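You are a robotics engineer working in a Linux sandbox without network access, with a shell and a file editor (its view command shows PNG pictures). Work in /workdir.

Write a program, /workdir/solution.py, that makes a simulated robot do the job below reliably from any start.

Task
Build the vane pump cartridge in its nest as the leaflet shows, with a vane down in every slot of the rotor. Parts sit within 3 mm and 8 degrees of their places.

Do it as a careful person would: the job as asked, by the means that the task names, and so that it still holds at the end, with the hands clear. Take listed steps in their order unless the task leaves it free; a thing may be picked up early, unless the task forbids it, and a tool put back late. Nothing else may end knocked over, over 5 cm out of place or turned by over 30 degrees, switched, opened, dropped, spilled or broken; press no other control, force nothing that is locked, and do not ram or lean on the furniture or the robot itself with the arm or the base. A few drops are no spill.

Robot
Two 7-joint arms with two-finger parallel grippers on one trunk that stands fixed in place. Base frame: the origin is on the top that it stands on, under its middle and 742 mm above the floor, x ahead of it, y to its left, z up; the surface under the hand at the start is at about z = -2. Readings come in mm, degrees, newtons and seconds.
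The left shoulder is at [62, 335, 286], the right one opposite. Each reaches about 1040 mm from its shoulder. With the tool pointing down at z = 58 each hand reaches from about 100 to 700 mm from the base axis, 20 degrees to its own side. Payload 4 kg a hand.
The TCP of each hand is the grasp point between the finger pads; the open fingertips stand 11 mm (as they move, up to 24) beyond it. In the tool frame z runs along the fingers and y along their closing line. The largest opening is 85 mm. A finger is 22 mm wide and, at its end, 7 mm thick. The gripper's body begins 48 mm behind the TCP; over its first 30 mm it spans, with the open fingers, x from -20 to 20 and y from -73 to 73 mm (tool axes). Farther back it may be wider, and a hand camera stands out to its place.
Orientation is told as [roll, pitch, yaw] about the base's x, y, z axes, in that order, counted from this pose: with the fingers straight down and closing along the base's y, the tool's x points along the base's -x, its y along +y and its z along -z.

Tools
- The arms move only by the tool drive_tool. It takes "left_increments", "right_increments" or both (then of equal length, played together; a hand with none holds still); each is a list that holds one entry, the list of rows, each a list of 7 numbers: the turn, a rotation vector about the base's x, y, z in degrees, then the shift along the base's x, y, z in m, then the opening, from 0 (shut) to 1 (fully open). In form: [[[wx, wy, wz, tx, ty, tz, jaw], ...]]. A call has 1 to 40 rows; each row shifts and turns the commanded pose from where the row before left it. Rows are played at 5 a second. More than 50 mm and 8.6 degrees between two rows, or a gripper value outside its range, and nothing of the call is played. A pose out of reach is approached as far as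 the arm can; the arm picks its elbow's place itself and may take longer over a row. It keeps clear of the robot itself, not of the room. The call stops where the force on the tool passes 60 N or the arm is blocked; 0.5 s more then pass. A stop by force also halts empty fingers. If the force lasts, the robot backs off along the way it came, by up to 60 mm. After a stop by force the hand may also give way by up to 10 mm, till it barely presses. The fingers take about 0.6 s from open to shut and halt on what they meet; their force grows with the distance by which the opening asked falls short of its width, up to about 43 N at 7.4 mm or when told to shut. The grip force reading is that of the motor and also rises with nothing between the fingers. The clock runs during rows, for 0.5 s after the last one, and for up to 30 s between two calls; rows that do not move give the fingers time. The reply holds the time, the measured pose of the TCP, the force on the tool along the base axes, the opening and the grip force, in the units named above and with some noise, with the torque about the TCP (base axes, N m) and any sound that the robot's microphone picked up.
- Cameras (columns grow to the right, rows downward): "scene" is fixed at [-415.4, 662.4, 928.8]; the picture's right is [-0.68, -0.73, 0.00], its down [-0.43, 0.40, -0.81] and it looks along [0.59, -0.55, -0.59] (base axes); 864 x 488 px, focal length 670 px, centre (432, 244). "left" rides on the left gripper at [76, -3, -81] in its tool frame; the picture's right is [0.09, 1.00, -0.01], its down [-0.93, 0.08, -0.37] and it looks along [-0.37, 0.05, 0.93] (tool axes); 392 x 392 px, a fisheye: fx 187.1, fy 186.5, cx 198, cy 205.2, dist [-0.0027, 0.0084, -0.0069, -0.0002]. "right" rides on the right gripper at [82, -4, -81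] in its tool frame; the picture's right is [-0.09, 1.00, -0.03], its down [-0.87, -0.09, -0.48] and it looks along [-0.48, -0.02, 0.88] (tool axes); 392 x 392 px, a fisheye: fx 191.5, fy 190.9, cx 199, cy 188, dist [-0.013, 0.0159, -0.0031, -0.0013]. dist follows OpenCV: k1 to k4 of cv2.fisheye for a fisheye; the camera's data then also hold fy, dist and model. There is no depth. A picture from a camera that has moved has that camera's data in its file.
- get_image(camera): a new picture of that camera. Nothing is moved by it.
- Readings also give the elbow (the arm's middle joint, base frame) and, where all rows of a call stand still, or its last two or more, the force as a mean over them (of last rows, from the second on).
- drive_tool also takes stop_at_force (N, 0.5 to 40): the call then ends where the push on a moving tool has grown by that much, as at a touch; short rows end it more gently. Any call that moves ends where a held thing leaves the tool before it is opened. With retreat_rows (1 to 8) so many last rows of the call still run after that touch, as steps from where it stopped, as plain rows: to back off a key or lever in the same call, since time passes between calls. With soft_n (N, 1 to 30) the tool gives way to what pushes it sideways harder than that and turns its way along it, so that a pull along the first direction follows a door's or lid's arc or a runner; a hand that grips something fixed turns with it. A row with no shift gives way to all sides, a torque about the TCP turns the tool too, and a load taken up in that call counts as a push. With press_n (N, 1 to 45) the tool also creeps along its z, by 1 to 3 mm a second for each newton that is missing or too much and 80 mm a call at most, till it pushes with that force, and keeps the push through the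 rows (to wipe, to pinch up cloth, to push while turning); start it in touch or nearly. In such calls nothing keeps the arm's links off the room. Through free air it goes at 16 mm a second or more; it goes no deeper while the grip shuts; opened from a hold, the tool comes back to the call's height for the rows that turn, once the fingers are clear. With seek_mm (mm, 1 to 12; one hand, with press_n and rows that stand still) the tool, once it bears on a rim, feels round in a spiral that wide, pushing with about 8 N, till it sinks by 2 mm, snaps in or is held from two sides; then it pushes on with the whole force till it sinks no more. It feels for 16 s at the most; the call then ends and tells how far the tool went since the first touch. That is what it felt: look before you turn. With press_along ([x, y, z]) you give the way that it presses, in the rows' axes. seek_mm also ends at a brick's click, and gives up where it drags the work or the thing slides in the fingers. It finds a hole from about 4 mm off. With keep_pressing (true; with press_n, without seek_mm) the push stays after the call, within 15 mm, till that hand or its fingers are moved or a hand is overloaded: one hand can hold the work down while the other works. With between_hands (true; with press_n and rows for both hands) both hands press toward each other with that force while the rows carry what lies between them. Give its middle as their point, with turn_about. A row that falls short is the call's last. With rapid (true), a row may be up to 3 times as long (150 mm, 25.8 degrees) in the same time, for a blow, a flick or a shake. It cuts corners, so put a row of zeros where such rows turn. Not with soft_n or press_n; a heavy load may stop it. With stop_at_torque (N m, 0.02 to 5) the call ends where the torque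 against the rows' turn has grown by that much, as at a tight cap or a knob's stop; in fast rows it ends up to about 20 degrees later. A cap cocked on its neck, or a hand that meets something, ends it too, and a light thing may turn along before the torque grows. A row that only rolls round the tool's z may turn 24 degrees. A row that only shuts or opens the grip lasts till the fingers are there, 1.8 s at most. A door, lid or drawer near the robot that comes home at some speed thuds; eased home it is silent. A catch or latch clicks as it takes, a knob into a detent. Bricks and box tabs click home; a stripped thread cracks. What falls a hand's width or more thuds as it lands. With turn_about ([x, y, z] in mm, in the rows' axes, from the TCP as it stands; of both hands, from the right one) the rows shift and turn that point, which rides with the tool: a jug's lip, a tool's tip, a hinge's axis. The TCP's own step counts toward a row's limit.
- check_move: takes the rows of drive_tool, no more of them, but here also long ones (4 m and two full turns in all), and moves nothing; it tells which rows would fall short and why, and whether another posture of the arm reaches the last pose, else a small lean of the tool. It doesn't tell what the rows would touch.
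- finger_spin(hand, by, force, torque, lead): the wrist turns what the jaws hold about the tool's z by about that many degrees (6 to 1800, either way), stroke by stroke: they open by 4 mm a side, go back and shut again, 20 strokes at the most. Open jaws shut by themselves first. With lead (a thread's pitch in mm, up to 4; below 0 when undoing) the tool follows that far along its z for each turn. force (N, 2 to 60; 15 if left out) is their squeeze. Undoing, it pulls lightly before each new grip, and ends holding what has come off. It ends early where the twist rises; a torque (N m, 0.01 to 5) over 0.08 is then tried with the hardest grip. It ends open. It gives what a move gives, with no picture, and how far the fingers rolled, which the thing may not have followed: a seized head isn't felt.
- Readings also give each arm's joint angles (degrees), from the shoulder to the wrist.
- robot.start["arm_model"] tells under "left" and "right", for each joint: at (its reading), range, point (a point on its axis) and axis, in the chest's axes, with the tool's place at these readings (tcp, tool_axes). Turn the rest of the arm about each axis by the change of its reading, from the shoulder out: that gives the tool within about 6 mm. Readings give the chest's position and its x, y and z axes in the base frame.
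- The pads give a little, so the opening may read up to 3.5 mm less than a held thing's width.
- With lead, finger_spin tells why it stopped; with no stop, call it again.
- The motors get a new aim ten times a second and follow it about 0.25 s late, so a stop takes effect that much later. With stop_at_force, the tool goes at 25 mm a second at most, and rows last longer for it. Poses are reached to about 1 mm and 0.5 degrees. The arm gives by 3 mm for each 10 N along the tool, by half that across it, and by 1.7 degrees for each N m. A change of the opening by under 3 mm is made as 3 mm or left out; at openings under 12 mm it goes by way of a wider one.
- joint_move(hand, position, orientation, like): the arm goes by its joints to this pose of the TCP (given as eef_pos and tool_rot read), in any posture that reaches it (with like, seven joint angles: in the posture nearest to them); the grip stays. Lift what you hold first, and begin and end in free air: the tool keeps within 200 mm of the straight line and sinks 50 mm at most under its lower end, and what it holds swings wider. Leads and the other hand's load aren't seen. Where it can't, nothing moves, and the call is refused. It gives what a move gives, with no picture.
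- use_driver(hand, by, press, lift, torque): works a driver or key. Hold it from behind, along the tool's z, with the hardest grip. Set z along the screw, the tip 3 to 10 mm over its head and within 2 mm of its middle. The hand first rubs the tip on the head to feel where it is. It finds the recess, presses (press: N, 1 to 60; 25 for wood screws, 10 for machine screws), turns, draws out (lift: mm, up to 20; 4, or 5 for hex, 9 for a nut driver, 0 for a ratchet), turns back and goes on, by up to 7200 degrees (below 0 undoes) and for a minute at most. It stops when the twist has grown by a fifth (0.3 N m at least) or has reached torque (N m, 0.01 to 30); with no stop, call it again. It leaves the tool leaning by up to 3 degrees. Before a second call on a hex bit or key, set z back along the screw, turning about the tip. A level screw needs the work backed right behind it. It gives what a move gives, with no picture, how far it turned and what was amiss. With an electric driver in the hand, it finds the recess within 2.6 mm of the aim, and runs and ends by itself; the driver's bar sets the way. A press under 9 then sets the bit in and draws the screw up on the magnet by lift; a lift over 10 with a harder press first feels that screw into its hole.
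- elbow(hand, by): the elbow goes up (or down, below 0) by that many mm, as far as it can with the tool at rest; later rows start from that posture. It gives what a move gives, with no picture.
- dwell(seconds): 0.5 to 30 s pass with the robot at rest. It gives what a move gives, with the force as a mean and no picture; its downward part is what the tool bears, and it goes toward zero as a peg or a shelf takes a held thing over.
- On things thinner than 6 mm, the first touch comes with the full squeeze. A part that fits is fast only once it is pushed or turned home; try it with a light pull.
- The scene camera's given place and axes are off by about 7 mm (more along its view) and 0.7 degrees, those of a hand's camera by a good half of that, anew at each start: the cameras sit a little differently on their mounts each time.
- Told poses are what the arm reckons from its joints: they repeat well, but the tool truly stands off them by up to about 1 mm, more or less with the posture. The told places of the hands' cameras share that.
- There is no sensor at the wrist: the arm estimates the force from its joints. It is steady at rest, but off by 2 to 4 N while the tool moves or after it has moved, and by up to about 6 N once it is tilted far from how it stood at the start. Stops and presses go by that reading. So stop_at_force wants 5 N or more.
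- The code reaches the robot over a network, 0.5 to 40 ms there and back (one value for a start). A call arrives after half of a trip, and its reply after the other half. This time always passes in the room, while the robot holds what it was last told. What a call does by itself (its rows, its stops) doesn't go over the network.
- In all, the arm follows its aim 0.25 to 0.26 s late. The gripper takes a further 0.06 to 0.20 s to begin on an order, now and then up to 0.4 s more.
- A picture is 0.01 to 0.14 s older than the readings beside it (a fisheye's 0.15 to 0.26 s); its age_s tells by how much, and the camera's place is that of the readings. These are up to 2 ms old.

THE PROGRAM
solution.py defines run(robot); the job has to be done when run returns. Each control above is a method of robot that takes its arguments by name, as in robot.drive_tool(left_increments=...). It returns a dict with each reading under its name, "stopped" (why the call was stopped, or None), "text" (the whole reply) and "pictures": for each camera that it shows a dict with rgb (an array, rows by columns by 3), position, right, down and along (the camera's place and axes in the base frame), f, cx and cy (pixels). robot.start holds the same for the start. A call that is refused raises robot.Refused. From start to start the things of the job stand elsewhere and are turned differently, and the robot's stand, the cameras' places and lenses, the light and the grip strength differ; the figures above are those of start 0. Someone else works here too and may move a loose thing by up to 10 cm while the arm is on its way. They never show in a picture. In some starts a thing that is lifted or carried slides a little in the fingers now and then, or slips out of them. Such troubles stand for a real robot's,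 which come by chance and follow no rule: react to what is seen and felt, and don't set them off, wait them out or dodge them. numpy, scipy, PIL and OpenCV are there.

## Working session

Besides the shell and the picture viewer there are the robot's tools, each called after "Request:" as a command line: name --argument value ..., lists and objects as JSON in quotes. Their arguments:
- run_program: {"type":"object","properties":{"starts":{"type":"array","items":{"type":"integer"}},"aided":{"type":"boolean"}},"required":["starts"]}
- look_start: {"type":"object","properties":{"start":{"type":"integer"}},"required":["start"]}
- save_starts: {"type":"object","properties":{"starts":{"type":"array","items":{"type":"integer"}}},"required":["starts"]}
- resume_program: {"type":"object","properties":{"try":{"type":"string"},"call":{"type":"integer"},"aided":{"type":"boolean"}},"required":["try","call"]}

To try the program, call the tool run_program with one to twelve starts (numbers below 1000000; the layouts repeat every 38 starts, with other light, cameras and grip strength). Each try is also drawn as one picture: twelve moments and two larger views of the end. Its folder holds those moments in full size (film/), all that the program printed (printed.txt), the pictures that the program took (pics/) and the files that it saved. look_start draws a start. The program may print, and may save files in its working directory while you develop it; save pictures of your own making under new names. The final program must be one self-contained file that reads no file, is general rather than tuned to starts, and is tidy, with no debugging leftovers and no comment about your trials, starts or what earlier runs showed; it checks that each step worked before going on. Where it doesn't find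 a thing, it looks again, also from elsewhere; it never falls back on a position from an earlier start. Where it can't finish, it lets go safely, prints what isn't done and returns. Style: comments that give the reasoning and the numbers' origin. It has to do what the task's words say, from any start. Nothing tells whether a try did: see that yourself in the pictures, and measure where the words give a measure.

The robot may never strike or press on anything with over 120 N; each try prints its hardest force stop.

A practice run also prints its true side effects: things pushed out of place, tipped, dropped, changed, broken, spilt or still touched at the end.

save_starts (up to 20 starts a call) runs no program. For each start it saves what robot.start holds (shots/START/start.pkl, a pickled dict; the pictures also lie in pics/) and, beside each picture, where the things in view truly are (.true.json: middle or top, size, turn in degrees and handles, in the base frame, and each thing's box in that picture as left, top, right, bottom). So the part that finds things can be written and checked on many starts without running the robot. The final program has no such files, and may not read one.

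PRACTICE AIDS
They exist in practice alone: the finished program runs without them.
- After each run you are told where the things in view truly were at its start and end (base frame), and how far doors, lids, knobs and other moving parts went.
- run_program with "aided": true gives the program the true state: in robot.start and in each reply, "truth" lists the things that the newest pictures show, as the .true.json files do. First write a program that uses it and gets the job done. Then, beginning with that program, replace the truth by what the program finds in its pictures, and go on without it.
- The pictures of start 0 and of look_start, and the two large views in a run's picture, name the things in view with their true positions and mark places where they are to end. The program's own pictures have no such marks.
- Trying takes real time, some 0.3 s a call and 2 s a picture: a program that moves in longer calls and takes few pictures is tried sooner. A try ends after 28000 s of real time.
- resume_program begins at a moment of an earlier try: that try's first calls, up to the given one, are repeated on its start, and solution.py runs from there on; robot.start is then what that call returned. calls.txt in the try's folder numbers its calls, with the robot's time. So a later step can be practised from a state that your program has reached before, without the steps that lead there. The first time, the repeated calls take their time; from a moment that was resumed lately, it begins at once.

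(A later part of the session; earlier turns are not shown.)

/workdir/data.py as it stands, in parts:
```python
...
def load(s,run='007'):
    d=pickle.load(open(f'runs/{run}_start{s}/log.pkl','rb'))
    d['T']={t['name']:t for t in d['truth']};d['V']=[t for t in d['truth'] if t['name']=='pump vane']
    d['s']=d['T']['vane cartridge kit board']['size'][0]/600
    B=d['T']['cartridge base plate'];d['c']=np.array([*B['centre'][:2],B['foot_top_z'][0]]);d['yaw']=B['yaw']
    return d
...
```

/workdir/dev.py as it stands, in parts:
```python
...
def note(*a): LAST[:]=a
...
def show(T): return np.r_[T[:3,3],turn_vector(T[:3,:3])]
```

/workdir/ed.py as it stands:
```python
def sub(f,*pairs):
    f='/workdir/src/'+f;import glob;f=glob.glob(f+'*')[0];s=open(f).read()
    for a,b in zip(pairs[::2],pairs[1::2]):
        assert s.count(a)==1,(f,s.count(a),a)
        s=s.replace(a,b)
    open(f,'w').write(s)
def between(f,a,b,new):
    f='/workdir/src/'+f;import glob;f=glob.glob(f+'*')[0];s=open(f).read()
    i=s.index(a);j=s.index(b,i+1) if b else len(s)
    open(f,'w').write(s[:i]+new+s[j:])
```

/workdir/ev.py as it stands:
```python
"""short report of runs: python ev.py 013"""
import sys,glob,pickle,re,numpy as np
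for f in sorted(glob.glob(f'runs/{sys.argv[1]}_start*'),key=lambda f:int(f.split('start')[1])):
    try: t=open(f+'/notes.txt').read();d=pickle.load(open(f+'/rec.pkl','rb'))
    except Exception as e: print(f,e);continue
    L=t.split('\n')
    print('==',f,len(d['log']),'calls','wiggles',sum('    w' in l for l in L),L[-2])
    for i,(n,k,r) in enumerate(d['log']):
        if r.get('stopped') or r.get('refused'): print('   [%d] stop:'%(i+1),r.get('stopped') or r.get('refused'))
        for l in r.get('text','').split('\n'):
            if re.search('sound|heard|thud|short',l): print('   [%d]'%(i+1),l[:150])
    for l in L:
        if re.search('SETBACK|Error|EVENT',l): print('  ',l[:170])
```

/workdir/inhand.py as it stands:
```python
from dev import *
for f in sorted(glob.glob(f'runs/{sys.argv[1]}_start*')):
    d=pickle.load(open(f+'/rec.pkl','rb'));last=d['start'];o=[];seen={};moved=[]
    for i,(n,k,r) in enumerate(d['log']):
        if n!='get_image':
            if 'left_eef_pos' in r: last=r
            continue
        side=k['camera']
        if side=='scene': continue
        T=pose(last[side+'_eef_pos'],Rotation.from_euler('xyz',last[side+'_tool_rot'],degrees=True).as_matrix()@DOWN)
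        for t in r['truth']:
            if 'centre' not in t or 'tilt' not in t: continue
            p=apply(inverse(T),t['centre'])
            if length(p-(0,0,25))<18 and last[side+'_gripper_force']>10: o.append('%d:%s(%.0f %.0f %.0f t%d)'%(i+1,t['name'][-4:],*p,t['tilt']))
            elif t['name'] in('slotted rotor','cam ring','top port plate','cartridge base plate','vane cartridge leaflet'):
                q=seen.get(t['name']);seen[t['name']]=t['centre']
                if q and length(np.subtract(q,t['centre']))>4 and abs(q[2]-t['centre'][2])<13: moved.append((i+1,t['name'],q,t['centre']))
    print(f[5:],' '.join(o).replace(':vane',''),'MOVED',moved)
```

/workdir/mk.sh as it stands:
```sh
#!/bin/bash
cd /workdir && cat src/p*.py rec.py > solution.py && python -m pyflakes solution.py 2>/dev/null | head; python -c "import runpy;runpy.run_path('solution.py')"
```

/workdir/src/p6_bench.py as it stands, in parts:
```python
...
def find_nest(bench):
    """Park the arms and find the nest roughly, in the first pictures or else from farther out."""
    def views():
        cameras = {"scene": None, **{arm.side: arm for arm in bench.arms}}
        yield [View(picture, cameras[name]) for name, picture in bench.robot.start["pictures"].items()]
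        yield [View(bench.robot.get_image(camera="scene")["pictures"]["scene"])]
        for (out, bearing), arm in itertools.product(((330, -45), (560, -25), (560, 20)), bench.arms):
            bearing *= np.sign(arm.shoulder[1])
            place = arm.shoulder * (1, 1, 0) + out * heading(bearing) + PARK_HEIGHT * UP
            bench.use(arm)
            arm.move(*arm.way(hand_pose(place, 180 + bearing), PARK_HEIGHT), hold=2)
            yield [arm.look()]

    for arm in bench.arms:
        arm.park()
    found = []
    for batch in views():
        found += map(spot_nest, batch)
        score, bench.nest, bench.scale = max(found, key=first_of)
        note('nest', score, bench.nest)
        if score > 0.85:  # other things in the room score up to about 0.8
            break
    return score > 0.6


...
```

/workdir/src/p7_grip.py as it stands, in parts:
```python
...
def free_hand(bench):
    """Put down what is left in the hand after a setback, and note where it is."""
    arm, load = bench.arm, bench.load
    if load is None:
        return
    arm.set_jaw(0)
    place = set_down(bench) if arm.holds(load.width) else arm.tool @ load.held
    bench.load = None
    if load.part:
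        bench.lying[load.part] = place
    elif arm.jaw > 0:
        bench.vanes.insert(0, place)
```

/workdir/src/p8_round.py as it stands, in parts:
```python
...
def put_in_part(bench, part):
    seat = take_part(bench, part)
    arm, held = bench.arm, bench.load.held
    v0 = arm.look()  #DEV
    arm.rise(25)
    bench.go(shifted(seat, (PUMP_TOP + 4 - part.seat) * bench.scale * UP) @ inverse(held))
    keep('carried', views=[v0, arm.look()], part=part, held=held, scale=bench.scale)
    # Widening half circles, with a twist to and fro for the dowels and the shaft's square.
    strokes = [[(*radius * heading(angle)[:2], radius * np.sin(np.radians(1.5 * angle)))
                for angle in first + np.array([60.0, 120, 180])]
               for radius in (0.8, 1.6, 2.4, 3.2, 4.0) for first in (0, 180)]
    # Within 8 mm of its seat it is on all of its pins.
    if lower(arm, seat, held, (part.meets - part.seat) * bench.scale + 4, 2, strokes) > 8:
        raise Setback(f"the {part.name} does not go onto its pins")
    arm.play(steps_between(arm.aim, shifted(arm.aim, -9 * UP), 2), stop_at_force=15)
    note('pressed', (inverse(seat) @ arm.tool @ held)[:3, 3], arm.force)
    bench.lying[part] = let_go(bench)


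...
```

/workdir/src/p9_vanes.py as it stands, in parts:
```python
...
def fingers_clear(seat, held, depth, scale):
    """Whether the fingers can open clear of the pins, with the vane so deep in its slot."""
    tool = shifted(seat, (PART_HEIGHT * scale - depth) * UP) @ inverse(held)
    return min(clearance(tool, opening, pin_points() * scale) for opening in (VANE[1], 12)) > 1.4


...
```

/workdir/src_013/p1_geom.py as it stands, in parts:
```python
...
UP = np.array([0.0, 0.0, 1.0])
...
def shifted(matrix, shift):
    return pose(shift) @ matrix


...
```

Request:
run_program --starts '[90,91]' --aided true

```text
start 90: the program ran to its end; ended at 522 s after 424 calls; force stops 0; side effects: none; picture: runs/014_start90/film.png
truly, at the start (base frame, mm): slotted rotor middle [684.0, -262.0, 16.0], turned 97.0 degrees; cam ring middle [598.0, -155.0, 16.0], turned 80.0 degrees; top port plate middle [596.0, 211.0, 16.0], turned 91.0 degrees; vane cartridge leaflet middle [379.0, -166.0, 126.0], turned 88.0 degrees; blue works t-shirt middle [294.0, 223.0, 32.0], its own corners (two of the hem, then the upper outer ends) [[348.0, 344.0, -6.0], [317.0, 268.0, -5.0], [228.0, 242.0, -6.0], [422.0, 293.0, -6.0]], the middle of its top edge [274.0, 104.0, -5.0], 14% lying open
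truly, at the end (base frame, mm): slotted rotor middle [675.0, 6.0, 31.0], turned -179.0 degrees; cam ring middle [675.0, 6.0, 32.0], turned 90.0 degrees; pump vane middle [688.0, 11.0, 31.0], turned 23.0 degrees; pump vane middle [661.0, 12.0, 31.0], turned -22.0 degrees; pump vane middle [661.0, 0.0, 31.0], turned 23.0 degrees; pump vane middle [670.0, -7.0, 31.0], turned -112.0 degrees; pump vane middle [689.0, 0.0, 31.0], turned 158.0 degrees; pump vane middle [680.0, 19.0, 31.0], turned -112.0 degrees; pump vane middle [669.0, 19.0, 31.0], turned -67.0 degrees; top port plate middle [675.0, 6.0, 55.0], turned 90.0 degrees; grey tray middle [397.0, -598.0, 176.0], turned 91.0 degrees; 46 mm guide ring middle [196.0, -521.0, 160.0], turned 91.0 degrees; 42 mm wiper ring middle [197.0, -601.0, 157.0], turned 91.0 degrees; 36 mm rod seal middle [198.0, -681.0, 158.0], turned 91.0 degrees; vane cartridge leaflet middle [379.0, -166.0, 126.0], turned 88.0 degrees; 46 mm guide ring middle [61.0, -522.0, 160.0], turned 104.0 degrees
Setback: the left arm was stopped: stopped in row 2 (left hand): the held thing left the tool; the commanded pose is now the measured one.
The cartridge is built.

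start 91: the program ran to its end; ended at 215 s after 168 calls; force stops 0; side effects: vc vane2 is still touched; picture: runs/014_start91/film.png
truly, at the start (base frame, mm): slotted rotor middle [305.0, 90.0, 19.0], turned 41.0 degrees; cam ring middle [442.0, 196.0, 19.0], turned -17.0 degrees; pump vane middle [285.0, -112.0, 19.0], turned 166.0 degrees; pump vane middle [283.0, -162.0, 19.0], turned 155.0 degrees; pump vane middle [277.0, -188.0, 19.0], turned 178.0 degrees; pump vane middle [287.0, -257.0, 19.0], turned 167.0 degrees; pump vane middle [356.0, -128.0, 19.0], turned 167.0 degrees; pump vane middle [351.0, -143.0, 19.0], turned 165.0 degrees; pump vane middle [356.0, -182.0, 19.0], turned -28.0 degrees; pump vane middle [372.0, -235.0, 19.0], turned 178.0 degrees; top port plate middle [453.0, 115.0, 19.0], turned 93.0 degrees; blue works t-shirt middle [751.0, -242.0, 36.0], its own corners (two of the hem, then the upper outer ends) [[691.0, -360.0, -1.0], [726.0, -286.0, -1.0], [817.0, -264.0, -2.0], [620.0, -306.0, -2.0]], the middle of its top edge [777.0, -124.0, -1.0], 14% lying open; cartridge base plate middle [380.0, -7.0, 34.0], turned -92.0 degrees; vane cartridge kit board middle [338.0, -6.0, 7.0], turned -92.0 degrees; vane cartridge leaflet middle [682.0, 138.0, 130.0], turned -101.0 degrees
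truly, at the end (base frame, mm): slotted rotor middle [380.0, -8.0, 34.0], turned 88.0 degrees; cam ring middle [380.0, -8.0, 34.0], turned 89.0 degrees; pump vane middle [393.0, -14.0, 34.0], turned 158.0 degrees; pump vane middle [385.0, 5.0, 68.0], turned 66.0 degrees; pump vane middle [356.0, -128.0, 19.0], turned 167.0 degrees; pump vane middle [351.0, -143.0, 19.0], turned 165.0 degrees; top port plate middle [453.0, 115.0, 19.0], turned 93.0 degrees; cartridge base plate middle [380.0, -8.0, 34.0], turned -91.0 degrees; vane cartridge kit board middle [338.0, -6.0, 7.0], turned -92.0 degrees; vane cartridge leaflet middle [682.0, 138.0, 130.0], turned -101.0 degrees; blue works t-shirt middle [751.0, -242.0, 36.0], its own corners (two of the hem, then the upper outer ends) [[691.0, -360.0, -1.0], [726.0, -286.0, -1.0], [817.0, -264.0, -2.0], [620.0, -306.0, -2.0]], the middle of its top edge [777.0, -124.0, -1.0], 14% lying open
EXC Traceback (most recent call last):
  File "solution.py", line 1628, in run
    _run(_REC)
    ~~~~^^^^^^
  File "solution.py", line 1601, in run
    missing = build(bench)
  File "solution.py", line 1584, in build
    attempt(bench, put_in, what)
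    ~~~~~~~^^^^^^^^^^^^^^^^^^^^^
  File "solution.py", line 1561, in attempt
    return action(bench, *what)
  File "solution.py", line 1526, in put_in_vane
    depth = max(depth for depth in np.arange(4, 9, 0.5) if fingers_clear(seat, load.held, depth, scale))
ValueError: max() iterable argument is empty
```

```bash
cd /workdir && python ev.py 014; python inhand.py 014; grep -v "  h " runs/014_start90/notes.txt | cut -c1-170 | head -90
```

```text
== runs/014_start90 424 calls wiggles 13 cpu 29
   [324] stop: stopped in row 2 (left hand): the held thing left the tool; the commanded pose is now the measured one
   [324] SETBACK the left arm was stopped: stopped in row 2 (left hand): the held thing left the tool; the commanded pose is now the measured one
== runs/014_start91 168 calls wiggles 0 cpu 12
   ValueError: max() iterable argument is empty
014_start90 38:otor(-1 0 23 t0) 41:otor(-2 -0 27 t0) 91:ring(-0 0 18 t0) 94:ring(1 -0 18 t0) 151(3 0 27 t0) 153(3 -0 28 t0) 176(2 -0 28 t1) 178(2 -0 28 t0) 201(3 -0 28 t1) 203(3 -0 28 t0) 224(-5 0 28 t0) 226(-5 0 28 t0) 248(-5 -0 28 t0) 250(-5 0 28 t0) 274(-6 -0 28 t0) 276(-6 0 27 t0) 299(-4 -1 27 t1) 301(-4 -1 28 t1) 370(-4 -1 28 t1) 372(-4 -0 28 t1) 402:late(-2 -0 30 t0) 405:late(-2 0 30 t0) MOVED []
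014_start91 38:otor(-0 1 20 t0) 41:otor(-1 0 20 t0) 80:ring(-1 -0 19 t0) 83:ring(-1 0 18 t0) 138(-4 0 28 t2) 140(-3 -0 29 t1) 165(4 0 27 t1) 167(3 -1 28 t1) MOVED []
[4] nest 0.96 [[  0.  -1.   0. 680.]
 [  1.   0.   0.  -1.]
 [  0.   0.   1.   8.]
 [  0.   0.   0.   1.]]
[14] calibrated left 0.91 1.0 [674.58   5.43   4.06] 90.78 96.55
[26] calibrated right 0.84 1.0 [674.86   5.31   4.36] 90.77 96.65
[28] spot [[(0.29, [684, -263])], [(0.42, [598, -154])], []]
[32] spot [[(0.36, [686, -261])], [(0.27, [599, -154])], []]
[32] measured rotor [ 685.17 -261.5     5.36    0.76    0.39    6.35] 0.93
[32] grip right room 4.95 open 52.27 lean 10.0 [-1.84 -0.   33.15]
[34] relook [ 685.31 -261.81    5.68    0.      0.      6.25]
[37] picked 37.5 38.27 [-0.03  0.01 -0.46] [-0.7  0.   0.7]
[63]     w [-0.8  0.  -0.8] [ 0.48 -0.19 -1.95] [-0.5  3.4  1.5]
[64]     w [ 0.8 -0.   0. ] [ 0.55  0.1  -1.93] [-1.9  2.4  3.6]
[65]     w [-1.6  0.  -1.6] [ 0.55 -0.31 -1.93] [-0.1  2.6  3.3]
[66]     w [ 1.6 -0.   0. ] [ 0.77  0.15 -1.9 ] [0.1 0.4 3.1]
[67]     w [-2.4  0.  -2.4] [ 0.5  -0.51 -1.94] [1.8 4.5 2.2]
[68]     w [ 2.4 -0.   0. ] [ 1.57  0.24 -1.55] [-0.6  0.   4.3]
[69]     w [-3.2  0.  -3.2] [ 0.81 -0.39 -1.69] [3.3 4.6 2. ]
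[70]     w [ 3.2 -0.   0. ] [ 1.87 -0.05 -1.3 ] [-0.6 -2.9  4. ]
[71]     w [-4.  0. -4.] [ 0.76 -0.58 -1.69] [1.9 5.4 4.3]
[72]     w [ 4. -0.  0.] [ 1.66 -0.1  -1.33] [-0.2 -1.4  3.5]
[73] pressed [ 1.62 -0.43  4.27] [-5.9 -4.9 15.9]
[77] elbow [ 406.  -204.   490.1] -49.91 [-0.16  0.24  0.07]
[81] seated? rotor [ 1.03 -0.1   1.83 -0.04 -0.62 -1.91] 0.89
[85] spot [[(0.39, [597, -153])], []]
[85] measured cam ring [ 597.82 -154.47    4.6    -0.18    0.22  -99.72] 1.0
[85] grip right room 4.6 open 70.06 lean 10.0 [-1.84 -0.   30.23]
[87] relook [ 597.95 -154.51    4.61   -0.     -0.    -99.71]
[90] picked 55.5 56.06 [-0.07  0.2   0.5 ] [-0.2 -0.2  0.7]
[113] pressed [-0.55  0.65  0.32] [-2.3 -0.6  8.1]
[120] seated? cam ring [-0.27 -0.11  0.25  0.11  0.25 -0.01] 1.0
[140] vanes [(0.32, [134, -59]), (0.32, [180, -56]), (0.31, [235, 0]), (0.31, [236, -77]), (0.3, [146, -17]), (0.3, [105, 0]), (0.29, [105, -76]), (0.29, [192, 0]), (0.14
[140] grip left room 5.64 open 18 lean 10.0 [ 2.74  0.   28.44]
[146] vane [(0.28, [-0.3, -0.1, -0.1, -0.0, -1.0, -1.5])]
[146] grip left room 5.64 open 18 lean 10.0 [ 2.74  0.   28.44]
[149] picked 2.5 2.51 [-0.14 -0.21  0.26] [ 0.4 -0.5  0.4]
[153] rotor [ 0.13 -0.7   0.    0.    0.    0.66] slot 67.5
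[165] slots [-2.17  0.32 -1.91 -2.26 -2.   -1.9  -1.78 -2.39]
[165] grip left room 5.64 open 18 lean 10.0 [ 2.74  0.   28.44]
[171] vane [(0.28, [-0.3, -0.8, 0.5, -2.6, 1.3, 0.1])]
[171] grip left room 5.64 open 18 lean 10.0 [ 2.74  0.   28.44]
[174] picked 2.5 2.51 [-0.1   0.1   0.37] [-0.6 -1.4 -2.1]
[178] rotor [-0.03 -0.77  0.    0.    0.    0.07] slot 112.5
[190] slots [-1.97  0.45  0.48 -1.91 -1.98 -2.01 -2.04 -2.14]
[190] grip left room 5.64 open 18 lean 0.0 [ 3.5   0.   28.51]
[196] vane [(0.28, [0.0, -1.2, 0.3, -6.7, -1.4, -0.7])]
[196] grip left room 5.64 open 18 lean 0.0 [ 3.5   0.   28.51]
[199] picked 2.5 2.51 [-0.17 -0.16 -0.24] [-0.8 -2.5  0. ]
[203] rotor [ 0.13 -0.81  0.    0.    0.    0.06] slot 22.5
[213] slots [ 0.5   0.45  0.42 -1.95 -1.95 -1.81 -1.99 -1.87]
[213] grip left room 5.64 open 18 lean 10.0 [-4.26  0.   28.44]
[219] vane [(0.3, [-0.4, -0.4, 0.8, -2.3, -1.5, 3.2])]
[219] grip left room 5.64 open 18 lean 10.0 [-4.26  0.   28.44]
[222] picked 2.5 2.51 [-0.02 -0.21 -0.11] [-1.3 -1.9 -0.2]
[226] rotor [ 0.09 -1.09  0.    0.    0.    0.05] slot -22.5
[227] elbow [419.2 208.9 468.9] 52.5 [-0.02  0.13 -0.21]
[237] slots [ 0.41  0.43  0.3   0.28 -1.77 -2.05 -2.07 -1.96]
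[237] grip left room 5.64 open 18 lean 10.0 [-4.26  0.   28.44]
[243] vane [(0.23, [-0.0, -0.3, -1.0, -1.1, -0.7, 5.2])]
[243] grip left room 5.64 open 18 lean 10.0 [-4.26  0.   28.44]
[246] picked 2.5 2.51 [ 0.01 -0.06 -0.1 ] [ 0.3 -2.   0.8]
[250] rotor [ 0.1  -0.77  0.    0.    0.    0.09] slot 67.5
[261] elbow [354. 122. 504.] -63.14 [-0.15 -0.24 -0.33]
[263] slots [ 0.26  0.26  0.3   0.35 -2.04  0.45 -1.75 -1.98]
[263] grip left room 5.64 open 18 lean 10.0 [-4.26  0.   28.44]
[269] vane [(0.31, [-0.6, -1.0, -1.4, -5.6, -0.4, 3.6])]
[269] grip left room 5.64 open 18 lean 10.0 [-4.26  0.   28.44]
[272] picked 2.5 2.51 [0.35 0.09 0.16] [-0.4 -1.6  1.2]
[276] rotor [-0.26 -1.03  0.    0.    0.    0.32] slot 22.5
[287] slots [ 0.46  0.4   0.3   0.33  0.42  0.46 -2.15 -1.65]
[287] grip left room 5.64 open 18 lean 10.0 [-4.26  0.   28.44]
[293] vane [(0.32, [-0.6, -0.4, -1.9, 1.8, -0.3, -2.8])]
[293] grip left room 5.64 open 18 lean 10.0 [-4.26  0.   28.44]
[294] elbow [408.  177.9 467.8] -52.34 [-0.08 -0.2  -0.12]
[297] picked 2.5 2.51 [ 0.01 -1.05  0.1 ] [-0.8  1.  -0.8]
[301] rotor [-0.51 -0.39  0.    0.    0.    0.01] slot 112.5
[312] elbow [363.1 121.  488.9] -46.06 [-0.18 -0.21 -0.34]
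[314] slots [ 0.36  0.42  0.41  0.35  0.38  0.42  0.43 -2.2 ]
[314] grip left room 5.64 open 18 lean 0.0 [ 3.5   0.   28.51]
[320] vane [(0.27, [-0.3, -0.5, 0.1, -2.5, 2.7, 1.5])]
[320] grip left room 5.64 open 18 lean 0.0 [-3.5   0.   28.51]
[323] picked 2.5 2.51 [-0.35  0.14 -0.54] [-0.7 -1.7 -2.4]
[324] SETBACK the left arm was stopped: stopped in row 2 (left hand): the held thing left the tool; the commanded pose is now the measured one
[327] slots [ 0.34  0.39  0.42  0.39  0.26  0.48  0.43 -1.96]
[359] vanes [(0.3, [193, 0]), (0.22, [72, -151]), (0.16, [206, 63]), (0.1, [20, -146]), (0.09, [87, -8]), (0.08, [28, -146]), (0.08, [86, -77]), (0.07, [215, 88]), (0.05,
[359] grip left room 5.64 open 18 lean 0.0 [-3.5   0.   28.51]
[365] vane [(0.27, [-0.1, 1.1, 0.6, 5.7, -3.1, 3.6])]
[365] grip left room 5.64 open 18 lean 0.0 [-3.5   0.   28.51]
[368] picked 2.5 2.51 [ 0.14 -0.09 -0.34] [ 1.3 -1.  -0.4]
```

```bash
cd /workdir && python - <<'E'
from ed import *
sub('p9','''    depth = max(depth for depth in np.arange(4, 9, 0.5) if fingers_clear(seat, load.held, depth, scale))
''','''    depth = 4 + 0.5 * sum(fingers_clear(seat, load.held, deeper, scale) for deeper in np.arange(4.5, 9, 0.5))
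''')
sub('p8','+ 4, 2, strokes) > 8:','+ 4, 6, strokes) > 8:','shifted(arm.aim, -9 * UP), 2)','shifted(arm.aim, -14 * UP), 2)')
sub('p7','    elif arm.jaw > 0:\n','    else:\n')
sub('p6',"note('nest', score, bench.nest)","note('nest', score, show(bench.nest))")
E
./mk.sh
```

```text
(no output)
```

Request:
run_program --starts '[77,82,89,93,91,87,92,96,100,106,108,88]' --aided true

```text
start 77: the simulator could not run this start; take another

start 82: the simulator could not run this start; take another

start 89: the simulator could not run this start; take another

start 93: the program ran to its end; ended at 739 s after 419 calls; force stops 0; side effects: none; picture: runs/015_start93/film.png
truly, at the start (base frame, mm): slotted rotor middle [735.0, -238.0, 22.0], turned -169.0 degrees; cam ring middle [654.0, -171.0, 22.0], turned 162.0 degrees; top port plate middle [613.0, -97.0, 22.0], turned -140.0 degrees; vane cartridge leaflet middle [394.0, -147.0, 133.0], turned 104.0 degrees; blue works t-shirt middle [290.0, 223.0, 39.0], its own corners (two of the hem, then the upper outer ends) [[337.0, 347.0, 1.0], [310.0, 269.0, 2.0], [222.0, 238.0, 1.0], [413.0, 301.0, 1.0]], the middle of its top edge [278.0, 103.0, 2.0], 14% lying open; cartridge base plate middle [685.0, 30.0, 37.0], turned 94.0 degrees; vane cartridge kit board middle [726.0, 33.0, 10.0], turned 94.0 degrees
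truly, at the end (base frame, mm): slotted rotor middle [635.0, -15.0, 37.0], turned -79.0 degrees; cam ring middle [635.0, -15.0, 37.0], turned -79.0 degrees; pump vane middle [690.0, 100.0, 22.0], turned -170.0 degrees; pump vane middle [682.0, 141.0, 22.0], turned 11.0 degrees; pump vane middle [640.0, 104.0, 12.0], turned 161.0 degrees; pump vane middle [608.0, 127.0, 22.0], turned 10.0 degrees; pump vane middle [601.0, 169.0, 22.0], turned -170.0 degrees; pump vane middle [579.0, 238.0, 12.0], turned -163.0 degrees; top port plate middle [694.0, 31.0, 27.0], turned -79.0 degrees; 46 mm guide ring middle [238.0, -526.0, 167.0], turned 94.0 degrees; grey tray middle [435.0, -617.0, 182.0], turned 38.0 degrees; 42 mm wiper ring middle [244.0, -606.0, 164.0], turned 94.0 degrees; 36 mm rod seal middle [251.0, -686.0, 164.0], turned 94.0 degrees; 42 mm wiper ring middle [111.0, -616.0, 164.0], turned 114.0 degrees; blue works t-shirt middle [290.0, 223.0, 39.0], its own corners (two of the hem, then the upper outer ends) [[337.0, 347.0, 1.0], [310.0, 269.0, 2.0], [222.0, 238.0, 1.0], [413.0, 301.0, 1.0]], the middle of its top edge [278.0, 103.0, 2.0], 14% lying open; vane cartridge leaflet middle [394.0, -147.0, 133.0], turned 104.0 degrees
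Setback: the left arm was stopped: stopped in row 20 (left hand): the arm was blocked; the commanded pose is now the measured one.
Setback: no arm reaches it.
Setback: no arm reaches it.
Setback: no arm reaches it.
Setback: no arm reaches it.
Setback: no arm reaches it.
Setback: the left arm was stopped: stopped in row 4 (left hand): the held thing left the tool; the commanded pose is now the measured one.
Setback: the left arm was stopped: stopped in row 4 (left hand): the held thing left the tool; the commanded pose is now the measured one.
Not done: the top port plate.

start 91: the program ran to its end; ended at 1299 s after 844 calls; force stops 0; side effects: none; picture: runs/015_start91/film.png
truly, at the start (base frame, mm): slotted rotor middle [305.0, 90.0, 19.0], turned 41.0 degrees; cam ring middle [442.0, 196.0, 19.0], turned -17.0 degrees; pump vane middle [285.0, -112.0, 19.0], turned 166.0 degrees; pump vane middle [283.0, -162.0, 19.0], turned 155.0 degrees; pump vane middle [277.0, -188.0, 19.0], turned 178.0 degrees; pump vane middle [287.0, -257.0, 19.0], turned 167.0 degrees; pump vane middle [356.0, -128.0, 19.0], turned 167.0 degrees; pump vane middle [351.0, -143.0, 19.0], turned 165.0 degrees; pump vane middle [356.0, -182.0, 19.0], turned -28.0 degrees; pump vane middle [372.0, -235.0, 19.0], turned 178.0 degrees; top port plate middle [453.0, 115.0, 19.0], turned 93.0 degrees; blue works t-shirt middle [751.0, -242.0, 36.0], its own corners (two of the hem, then the upper outer ends) [[691.0, -360.0, -1.0], [726.0, -286.0, -1.0], [817.0, -264.0, -2.0], [620.0, -306.0, -2.0]], the middle of its top edge [777.0, -124.0, -1.0], 14% lying open; cartridge base plate middle [380.0, -7.0, 34.0], turned -92.0 degrees; vane cartridge kit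 board middle [338.0, -6.0, 7.0], turned -92.0 degrees; vane cartridge leaflet middle [682.0, 138.0, 130.0], turned -101.0 degrees
truly, at the end (base frame, mm): slotted rotor middle [380.0, -8.0, 34.0], turned 88.0 degrees; cam ring middle [380.0, -8.0, 34.0], turned 88.0 degrees; pump vane middle [393.0, -14.0, 34.0], turned 155.0 degrees; pump vane middle [384.0, -21.0, 34.0], turned 110.0 degrees; pump vane middle [386.0, 5.0, 34.0], turned 65.0 degrees; pump vane middle [366.0, -2.0, 34.0], turned 156.0 degrees; pump vane middle [375.0, 6.0, 34.0], turned 111.0 degrees; pump vane middle [374.0, -20.0, 34.0], turned -115.0 degrees; pump vane middle [323.0, -75.0, 9.0], turned -169.0 degrees; top port plate middle [453.0, 115.0, 19.0], turned 93.0 degrees; grey tray middle [665.0, 588.0, 180.0], turned -80.0 degrees
Setback: the right arm was stopped: stopped in row 9 (right hand): the held thing left the tool; the commanded pose is now the measured one.
Setback: the left arm was stopped: out of reach.
Setback: the left arm was stopped: stopped in row 9 (left hand): the held thing left the tool; the commanded pose is now the measured one.
Setback: no vane stands there.
Setback: no vane stands there.
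Setback: the fingers did not close on it.
Setback: the fingers did not close on it.
Setback: no vane stands there.
Setback: no vane stands there.
Setback: the fingers did not close on it.
Setback: no loose vane is to be seen.
Setback: no loose vane is to be seen.
Not done: vane 8, the top port plate.

start 87: the simulator could not run this start; take another

start 92: the program ran to its end; ended at 627 s after 348 calls; force stops 0; side effects: none; picture: runs/015_start92/film.png
truly, at the start (base frame, mm): slotted rotor middle [163.0, 230.0, 14.0], turned -135.0 degrees; cam ring middle [263.0, 223.0, 14.0], turned 172.0 degrees; pump vane middle [212.0, -112.0, 13.0], turned 3.0 degrees; pump vane middle [198.0, -145.0, 13.0], turned -10.0 degrees; pump vane middle [201.0, -200.0, 13.0], turned 14.0 degrees; pump vane middle [225.0, -237.0, 13.0], turned -172.0 degrees; pump vane middle [286.0, -104.0, 13.0], turned -174.0 degrees; pump vane middle [273.0, -142.0, 13.0], turned -180.0 degrees; pump vane middle [278.0, -211.0, 13.0], turned 178.0 degrees; pump vane middle [280.0, -243.0, 13.0], turned -159.0 degrees; top port plate middle [409.0, -65.0, 3.0], turned -94.0 degrees; vane cartridge leaflet middle [574.0, 199.0, 124.0], turned -84.0 degrees; cartridge base plate middle [276.0, -2.0, 29.0], turned -84.0 degrees; vane cartridge kit board middle [234.0, -6.0, 2.0], turned -84.0 degrees; blue works t-shirt middle [675.0, -185.0, 30.0], its own corners (two of the hem, then the upper outer ends) [[632.0, -310.0, -7.0], [656.0, -232.0, -7.0], [743.0, -198.0, -8.0], [554.0, -266.0, -8.0]], the middle of its top edge [685.0, -64.0, -7.0], 14% lying open
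truly, at the end (base frame, mm): cam ring middle [275.0, -2.0, 29.0], turned -84.0 degrees; top port plate middle [275.0, -2.0, 51.0], turned -84.0 degrees; grey tray middle [492.0, 652.0, 174.0], turned -106.0 degrees; vane cartridge leaflet middle [574.0, 199.0, 124.0], turned -84.0 degrees
The cartridge is built.

start 96: the program ran to its end; ended at 747 s after 371 calls; force stops 0; side effects: none; picture: runs/015_start96/film.png
truly, at the start (base frame, mm): slotted rotor middle [248.0, 279.0, 22.0], turned 125.0 degrees; cam ring middle [278.0, 220.0, 22.0], turned 83.0 degrees; pump vane middle [231.0, -125.0, 22.0], turned -18.0 degrees; pump vane middle [254.0, -157.0, 22.0], turned -177.0 degrees; pump vane middle [235.0, -191.0, 22.0], turned -159.0 degrees; pump vane middle [240.0, -243.0, 22.0], turned 11.0 degrees; pump vane middle [346.0, -101.0, 22.0], turned -163.0 degrees; pump vane middle [350.0, -135.0, 22.0], turned 171.0 degrees; pump vane middle [314.0, -177.0, 22.0], turned -162.0 degrees; pump vane middle [332.0, -265.0, 22.0], turned -164.0 degrees; top port plate middle [423.0, 148.0, 17.0], turned 30.0 degrees; vane cartridge leaflet middle [615.0, 156.0, 132.0], turned -90.0 degrees; cartridge base plate middle [323.0, -5.0, 37.0], turned -87.0 degrees; vane cartridge kit board middle [280.0, -7.0, 9.0], turned -87.0 degrees; blue works t-shirt middle [711.0, -207.0, 38.0], its own corners (two of the hem, then the upper outer ends) [[662.0, -330.0, 0.0], [690.0, -253.0, 1.0], [778.0, -223.0, 0.0], [586.0, -282.0, 0.0]], the middle of its top edge [727.0, -87.0, 1.0], 14% lying open
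truly, at the end (base frame, mm): cam ring middle [323.0, -5.0, 37.0], turned 93.0 degrees; top port plate middle [322.0, -5.0, 60.0], turned 93.0 degrees; grey tray middle [577.0, 610.0, 181.0], turned -87.0 degrees; vane cartridge leaflet middle [615.0, 156.0, 132.0], turned -90.0 degrees
Setback: the fingers did not close on it.
The cartridge is built.

start 100: the program ran to its end; ended at 637 s after 374 calls; force stops 0; side effects: none; picture: runs/015_start100/film.png
truly, at the start (base frame, mm): slotted rotor middle [270.0, 32.0, 23.0], turned -57.0 degrees; cam ring middle [436.0, 26.0, 23.0], turned -175.0 degrees; pump vane middle [253.0, -149.0, 23.0], turned 171.0 degrees; pump vane middle [271.0, -183.0, 23.0], turned 179.0 degrees; pump vane middle [251.0, -241.0, 23.0], turned 176.0 degrees; pump vane middle [269.0, -275.0, 23.0], turned 179.0 degrees; pump vane middle [372.0, -179.0, 23.0], turned 146.0 degrees; pump vane middle [352.0, -231.0, 23.0], turned -4.0 degrees; pump vane middle [351.0, -277.0, 23.0], turned 179.0 degrees; top port plate middle [431.0, 96.0, 23.0], turned 116.0 degrees; vane cartridge leaflet middle [679.0, 113.0, 131.0], turned -88.0 degrees; cartridge base plate middle [357.0, -26.0, 40.0], turned -91.0 degrees; vane cartridge kit board middle [311.0, -25.0, 10.0], turned -91.0 degrees
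truly, at the end (base frame, mm): slotted rotor middle [357.0, -26.0, 40.0], turned -2.0 degrees; cam ring middle [357.0, -25.0, 40.0], turned -91.0 degrees; pump vane middle [362.0, -39.0, 39.0], turned 112.0 degrees; pump vane middle [351.0, -11.0, 39.0], turned 111.0 degrees; pump vane middle [344.0, -20.0, 39.0], turned 156.0 degrees; pump vane middle [373.0, -20.0, 39.0], turned -158.0 degrees; pump vane middle [363.0, -12.0, 39.0], turned 67.0 degrees; pump vane middle [343.0, -31.0, 39.0], turned 21.0 degrees; pump vane middle [371.0, -32.0, 39.0], turned 157.0 degrees; top port plate middle [431.0, 96.0, 23.0], turned 116.0 degrees; grey tray middle [655.0, 567.0, 181.0], turned -91.0 degrees
Setback: the left arm was stopped: out of reach.
Setback: the left arm was stopped: out of reach.
Setback: the left arm was stopped: out of reach.
Setback: the left arm was stopped: out of reach.
Setback: the left arm was stopped: out of reach.
Setback: the left arm was stopped: out of reach.
Setback: the left arm was stopped: out of reach.
Setback: the left arm was stopped: out of reach.
Setback: the left arm was stopped: out of reach.
Not done: vane 8, the top port plate.

start 106: the program did not end by itself; ended at 305 s after 228 calls; force stops 0; side effects: vc vane1 is still touched; picture: runs/015_start106/film.png
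truly, at the start (base frame, mm): slotted rotor middle [246.0, -11.0, 14.0], turned 39.0 degrees; cam ring middle [400.0, -3.0, 14.0], turned -179.0 degrees; pump vane middle [233.0, -143.0, 14.0], turned 174.0 degrees; pump vane middle [229.0, -184.0, 14.0], turned 170.0 degrees; pump vane middle [224.0, -225.0, 14.0], turned 174.0 degrees; pump vane middle [220.0, -267.0, 14.0], turned 170.0 degrees; pump vane middle [325.0, -142.0, 14.0], turned 174.0 degrees; pump vane middle [302.0, -192.0, 14.0], turned 174.0 degrees; pump vane middle [298.0, -233.0, 14.0], turned -6.0 degrees; pump vane middle [293.0, -275.0, 14.0], turned 174.0 degrees; top port plate middle [436.0, 142.0, 12.0], turned -37.0 degrees; vane cartridge leaflet middle [593.0, 87.0, 125.0], turned -101.0 degrees; cartridge base plate middle [317.0, -49.0, 29.0], turned -96.0 degrees; vane cartridge kit board middle [276.0, -45.0, 2.0], turned -96.0 degrees; blue works t-shirt middle [670.0, -311.0, 31.0], its own corners (two of the hem, then the upper outer ends) [[602.0, -425.0, -6.0], [642.0, -353.0, -6.0], [734.0, -338.0, -7.0], [536.0, -365.0, -7.0]], the middle of its top edge [705.0, -195.0, -6.0], 14% lying open
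truly, at the end (base frame, mm): slotted rotor middle [318.0, -49.0, 29.0], turned -6.0 degrees; cam ring middle [318.0, -49.0, 29.0], turned -96.0 degrees; pump vane middle [325.0, -37.0, 29.0], turned 63.0 degrees; pump vane middle [224.0, -225.0, 14.0], turned 174.0 degrees; pump vane middle [220.0, -267.0, 14.0], turned 170.0 degrees; pump vane middle [331.0, -120.0, 5.0], turned 169.0 degrees; pump vane middle [322.0, -62.0, 29.0], turned 107.0 degrees; pump vane middle [311.0, -189.0, 12.0], turned -27.0 degrees; pump vane middle [293.0, -275.0, 14.0], turned 174.0 degrees; top port plate middle [436.0, 142.0, 12.0], turned -37.0 degrees; vane cartridge kit board middle [276.0, -45.0, 2.0], turned -96.0 degrees; cartridge base plate middle [318.0, -49.0, 29.0], turned -96.0 degrees; vane cartridge leaflet middle [593.0, 87.0, 125.0], turned -101.0 degrees
Setback: the left arm was stopped: stopped in row 5 (left hand): the held thing left the tool; the commanded pose is now the measured one.
Setback: no vane stands there.
Setback: the left arm was stopped: stopped in row 7 (left hand): the held thing left the tool; the commanded pose is now the measured one.
Setback: no vane stands there.

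start 108: the simulator could not run this start; take another

start 88: the simulator could not run this start; take another
```

```bash
cd /workdir; df -h . | tail -1; free -g | head -2; python ev.py 015 | cut -c1-110 | grep -v SETBACK.the.*stopped; python inhand.py 015 2>&1 | cut -c1-700; grep -v "  h " runs/015_start93/notes.txt | cut -c1-150 | tail -75
```

```text
/dev/vda        252G  3.6G   78G   5% /
               total        used        free      shared  buff/cache   available
Mem:               3           0           3           0           0           3
runs/015_start77 [Errno 2] No such file or directory: 'runs/015_start77/notes.txt'
runs/015_start82 [Errno 2] No such file or directory: 'runs/015_start82/notes.txt'
runs/015_start87 [Errno 2] No such file or directory: 'runs/015_start87/notes.txt'
runs/015_start88 [Errno 2] No such file or directory: 'runs/015_start88/notes.txt'
runs/015_start89 [Errno 2] No such file or directory: 'runs/015_start89/notes.txt'
== runs/015_start91 844 calls wiggles 0 cpu 267
   [40] stop: stopped in row 9 (right hand): the held thing left the tool; the commanded pose is now the measu
   [83] stop: stopped in row 7 (right hand): the force on the tool changed by as much as was asked; the comman
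   [120] stop: stopped in row 7 (right hand): the force on the tool changed by as much as was asked; the comma
   [172] left hand out of reach, approached as far as the arm can: row 22 (row 22: the arm would meet the othe
   [234] stop: stopped in row 9 (left hand): the held thing left the tool; the commanded pose is now the measu
   [243] SETBACK no vane stands there
   [380] SETBACK no vane stands there
   [444] SETBACK the fingers did not close on it
   [507] SETBACK the fingers did not close on it
   [575] SETBACK no vane stands there
   [643] SETBACK no vane stands there
   [716] SETBACK the fingers did not close on it
   [778] SETBACK no loose vane is to be seen
   [840] SETBACK no loose vane is to be seen
== runs/015_start92 348 calls wiggles 1 cpu 178
   [61] stop: stopped in row 7 (right hand): the force on the tool changed by as much as was asked; the comman
   [97] stop: stopped in row 7 (right hand): the force on the tool changed by as much as was asked; the comman
   [340] stop: stopped in row 7 (left hand): the force on the tool changed by as much as was asked; the comman
== runs/015_start93 419 calls wiggles 0 cpu 176
   [187] stop: stopped in row 20 (left hand): the arm was blocked; the commanded pose is now the measured one
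   [219] stop: stopped in row 4 (left hand): the held thing left the tool; the commanded pose is now the measu
   [358] stop: stopped in row 4 (left hand): the held thing left the tool; the commanded pose is now the measu
   [191] SETBACK no arm reaches it
   [193] SETBACK no arm reaches it
   [195] SETBACK no arm reaches it
   [197] SETBACK no arm reaches it
   [199] SETBACK no arm reaches it
== runs/015_start96 371 calls wiggles 1 cpu 175
   [83] stop: stopped in row 7 (right hand): the force on the tool changed by as much as was asked; the comman
   [119] stop: stopped in row 7 (right hand): the force on the tool changed by as much as was asked; the comma
   [363] stop: stopped in row 7 (left hand): the force on the tool changed by as much as was asked; the comman
   [40] SETBACK the fingers did not close on it
== runs/015_start100 374 calls wiggles 0 cpu 189
   [62] stop: stopped in row 7 (right hand): the force on the tool changed by as much as was asked; the comman
   [99] stop: stopped in row 7 (right hand): the force on the tool changed by as much as was asked; the comman
   [126] left hand out of reach, approached as far as the arm can: row 22 (row 22: the arm would meet the othe
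   [307] left hand out of reach, approached as far as the arm can: row 2 (row 2: the arm would meet the robot'
   [314] left hand out of reach, approached as far as the arm can: row 4 (row 4: the arm would meet the robot'
   [316] left hand out of reach, approached as far as the arm can: row 2 (row 2: the arm would meet the robot'
   [325] left hand out of reach, approached as far as the arm can: row 2 (row 2: the arm would meet the robot'
   [332] left hand out of reach, approached as far as the arm can: row 4 (row 4: the arm would meet the robot'
   [334] left hand out of reach, approached as far as the arm can: row 2 (row 2: the arm would meet the robot'
   [343] left hand out of reach, approached as far as the arm can: row 2 (row 2: the arm would meet the robot'
   [352] left hand out of reach, approached as far as the arm can: row 2 (row 2: the arm would meet the robot'
   [359] left hand out of reach, approached as far as the arm can: row 4 (row 4: the arm would meet the robot'
   [361] left hand out of reach, approached as far as the arm can: row 2 (row 2: the arm would meet the robot'
   [370] left hand out of reach, approached as far as the arm can: row 2 (row 2: the arm would meet the robot'
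runs/015_start106 [Errno 2] No such file or directory: 'runs/015_start106/notes.txt'
runs/015_start108 [Errno 2] No such file or directory: 'runs/015_start108/notes.txt'
015_start100 38:otor(-0 -1 19 t0) 41:otor(-0 -0 19 t0) 78:ring(0 0 15 t0) 81:ring(0 0 14 t0) 139(5 -0 30 t1) 141(5 1 30 t1) 162(-4 -0 29 t1) 164(-4 0 29 t1) 187(-4 0 29 t1) 189(-4 -0 29 t1) 212(-4 -0 30 t1) 214(-4 0 29 t0) 237(1 -0 29 t2) 239(1 -0 30 t1) 261(4 0 30 t2) 263(4 -0 29 t1) 286(3 -0 30 t2) 288(3 1 30 t1) MOVED []
Traceback (most recent call last):
  File "/workdir/inhand.py", line 3, in <module>
    d=pickle.load(open(f+'/rec.pkl','rb'));last=d['start'];o=[];seen={};moved=[]
                  ~~~~^^^^^^^^^^^^^^^^^^^
FileNotFoundError: [Errno 2] No such file or directory: 'runs/015_start106/rec.pkl'
[189] elbow [440.  229.9 435. ] 53.17 [0. 0. 0.]
[191] slots [ 0.    0.   -0.01  0.    0.    0.    0.    0.  ]
[191] SETBACK no arm reaches it
[193] slots [ 0.  0.  0.  0.  0.  0. -0.  0.]
[193] SETBACK no arm reaches it
[195] slots [-0.    0.    0.    0.    0.    0.    0.    0.01]
[195] SETBACK no arm reaches it
[197] slots [0. 0. 0. 0. 0. 0. 0. 0.]
[197] SETBACK no arm reaches it
[199] slots [ 0.    0.    0.    0.    0.   -0.01  0.    0.01]
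[199] SETBACK no arm reaches it
[201] slots [ 0.   -0.    0.    0.    0.   -0.02  0.   -0.01]
[205] spot [[(0.34, [580, -147])]]
[205] measured top port plate [595.87 -94.87  30.19  37.29   4.75 -87.28] 0.18
[207] spot [[(0.35, [580, -147])]]
[211] spot [[(0.35, [580, -147])]]
[211] measured top port plate [ 580.6  -147.3    11.5    -0.      0.2  -133.49] 0.96
[211] grip left room 5.22 open 39.09 lean 10.0 [-2.75 -0.   39.5 ]
[213] relook [ 580.47 -147.42   11.41   -0.     -0.   -133.55]
[216] picked 26.0 25.09 [-0.02  0.26 -0.33] [-0.4  0.4  0.6]
[219] SETBACK the left arm was stopped: stopped in row 4 (left hand): the held thing left the tool; the commanded pose is now the measured one
[224] seated? top port plate [-1.96 -2.25  1.47  0.09  0.35 -4.32] 0.08
[228] spot [[(0.35, [583, -146])]]
[228] measured top port plate [ 589.07  -91.71   28.42   61.9    40.89 -163.28] 0.16
[230] spot [[(0.34, [585, -146])]]
[234] spot [[(0.35, [584, -146])]]
[234] measured top port plate [ 583.85 -146.53   11.64    0.53    0.33   47.4 ] 0.99
[234] grip left room 5.22 open 39.09 lean 10.0 [-2.75 -0.   39.5 ]
[236] relook [ 584.04 -146.67   11.54    0.      0.     47.47]
[239] picked 25.6 25.09 [-0.08  0.47 -0.51] [-1.7 -0.9 -0.2]
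[251] pressed [ 0.28  0.29 -7.57] [-1.1  0.  -3.4]
[257] seated? top port plate [-0.19 -0.55  1.9   0.15 -1.06  4.  ] 0.19
[261] spot [[]]
[261] measured top port plate [685.46  30.33  17.05 -10.59   8.92 -81.23] 0.99
[261] grip left room -2.37 open 39.09 lean 20.0 [-6.05 -0.   40.52]
[263] relook [685.5   30.34  17.19 -10.62   8.94 -81.34]
[266] picked 26.0 25.09 [0.2  0.38 0.52] [-0.6 -0.4  0.1]
[278] pressed [-0.54 -0.71 -7.67] [-0.8 -1.2 -2.9]
[284] seated? top port plate [-0.39 -0.29  1.18 -0.15 -0.08  1.86] 0.2
[288] spot [[]]
[288] measured top port plate [688.04  30.57  16.65   8.03  10.44  93.85] 0.97
[288] grip right room -2.33 open 39.09 lean 20.0 [-6.05  0.   40.52]
[294] relook [688.03  30.51  16.18   7.49  11.07  94.22]
[297] picked 26.0 25.16 [ 0.36 -0.47 -0.37] [-1.3  0.8  0. ]
[309] pressed [ 0.13  0.42 -7.41] [-1.1  1.4 -2.4]
[315] seated? top port plate [ 0.34  1.93 -1.75  1.51 -1.12 -0.07] 0.32
[319] spot [[]]
[319] measured top port plate [687.87  31.33  16.08   7.05  11.16  90.3 ] 0.98
[319] grip left room -2.94 open 39.16 lean 20.0 [-6.07 -0.   40.56]
[325] relook [687.46  31.61  16.7    7.29  11.15  90.47]
[328] picked 25.6 25.09 [ 0.4   0.04 -0.1 ] [ 0.3 -0.8  0.4]
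[340] pressed [ 0.15 -0.07 -7.5 ] [-0.4 -0.3 -2.3]
[346] seated? top port plate [-0.4   0.75 -0.54  1.29  0.61  0.69] 0.21
[350] spot [[]]
[350] measured top port plate [686.67  31.06  17.18   7.72  10.96  90.15] 0.97
[350] grip left room -2.21 open 39.09 lean 20.0 [-6.05 -0.   40.52]
[352] relook [686.65  30.97  17.37   7.87  10.99  90.17]
[355] picked 25.6 25.09 [-0.39 -0.3  -0.17] [-0.3 -1.  -0.1]
[358] SETBACK the left arm was stopped: stopped in row 4 (left hand): the held thing left the tool; the commanded pose is now the measured one
[363] seated? top port plate [-0.56 -1.29 -2.03 -0.75 -0.4   1.94] 0.22
[367] spot [[]]
[367] measured top port plate [698.    31.02  11.68  -0.07   0.17 -83.21] 0.99
[367] grip left room -2.31 open 39.09 lean 10.0 [-2.75 -0.   39.5 ]
[369] relook [698.18  31.01  11.48   0.     0.   -83.15]
[372] picked 26.0 25.09 [-0.38  0.16 -0.21] [-2.5 -0.7  0.1]
[384] pressed [ 0.07 -0.38 -7.51] [-1.8 -1.9 -2.1]
[390] seated? top port plate [ 0.27  2.86 -0.12  2.42 -0.23  0.26] 0.27
[394] spot [[]]
[394] measured top port plate [686.11  30.28  17.35   8.25  11.01  93.92] 0.98
[394] grip left room -2.84 open 39.09 lean 20.0 [-6.05 -0.   40.52]
[396] relook [686.25  30.39  17.06   8.23  10.78  93.98]
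[399] picked 25.6 25.09 [-0.3   0.34 -0.01] [-1.  -0.7  0.3]
[411] pressed [-0.08  0.38 -7.47] [-1.   0.4 -2.4]
[417] seated? top port plate [ 0.1  -1.56 -2.65 -0.99  0.67  2.31] 0.21
cpu 176
```

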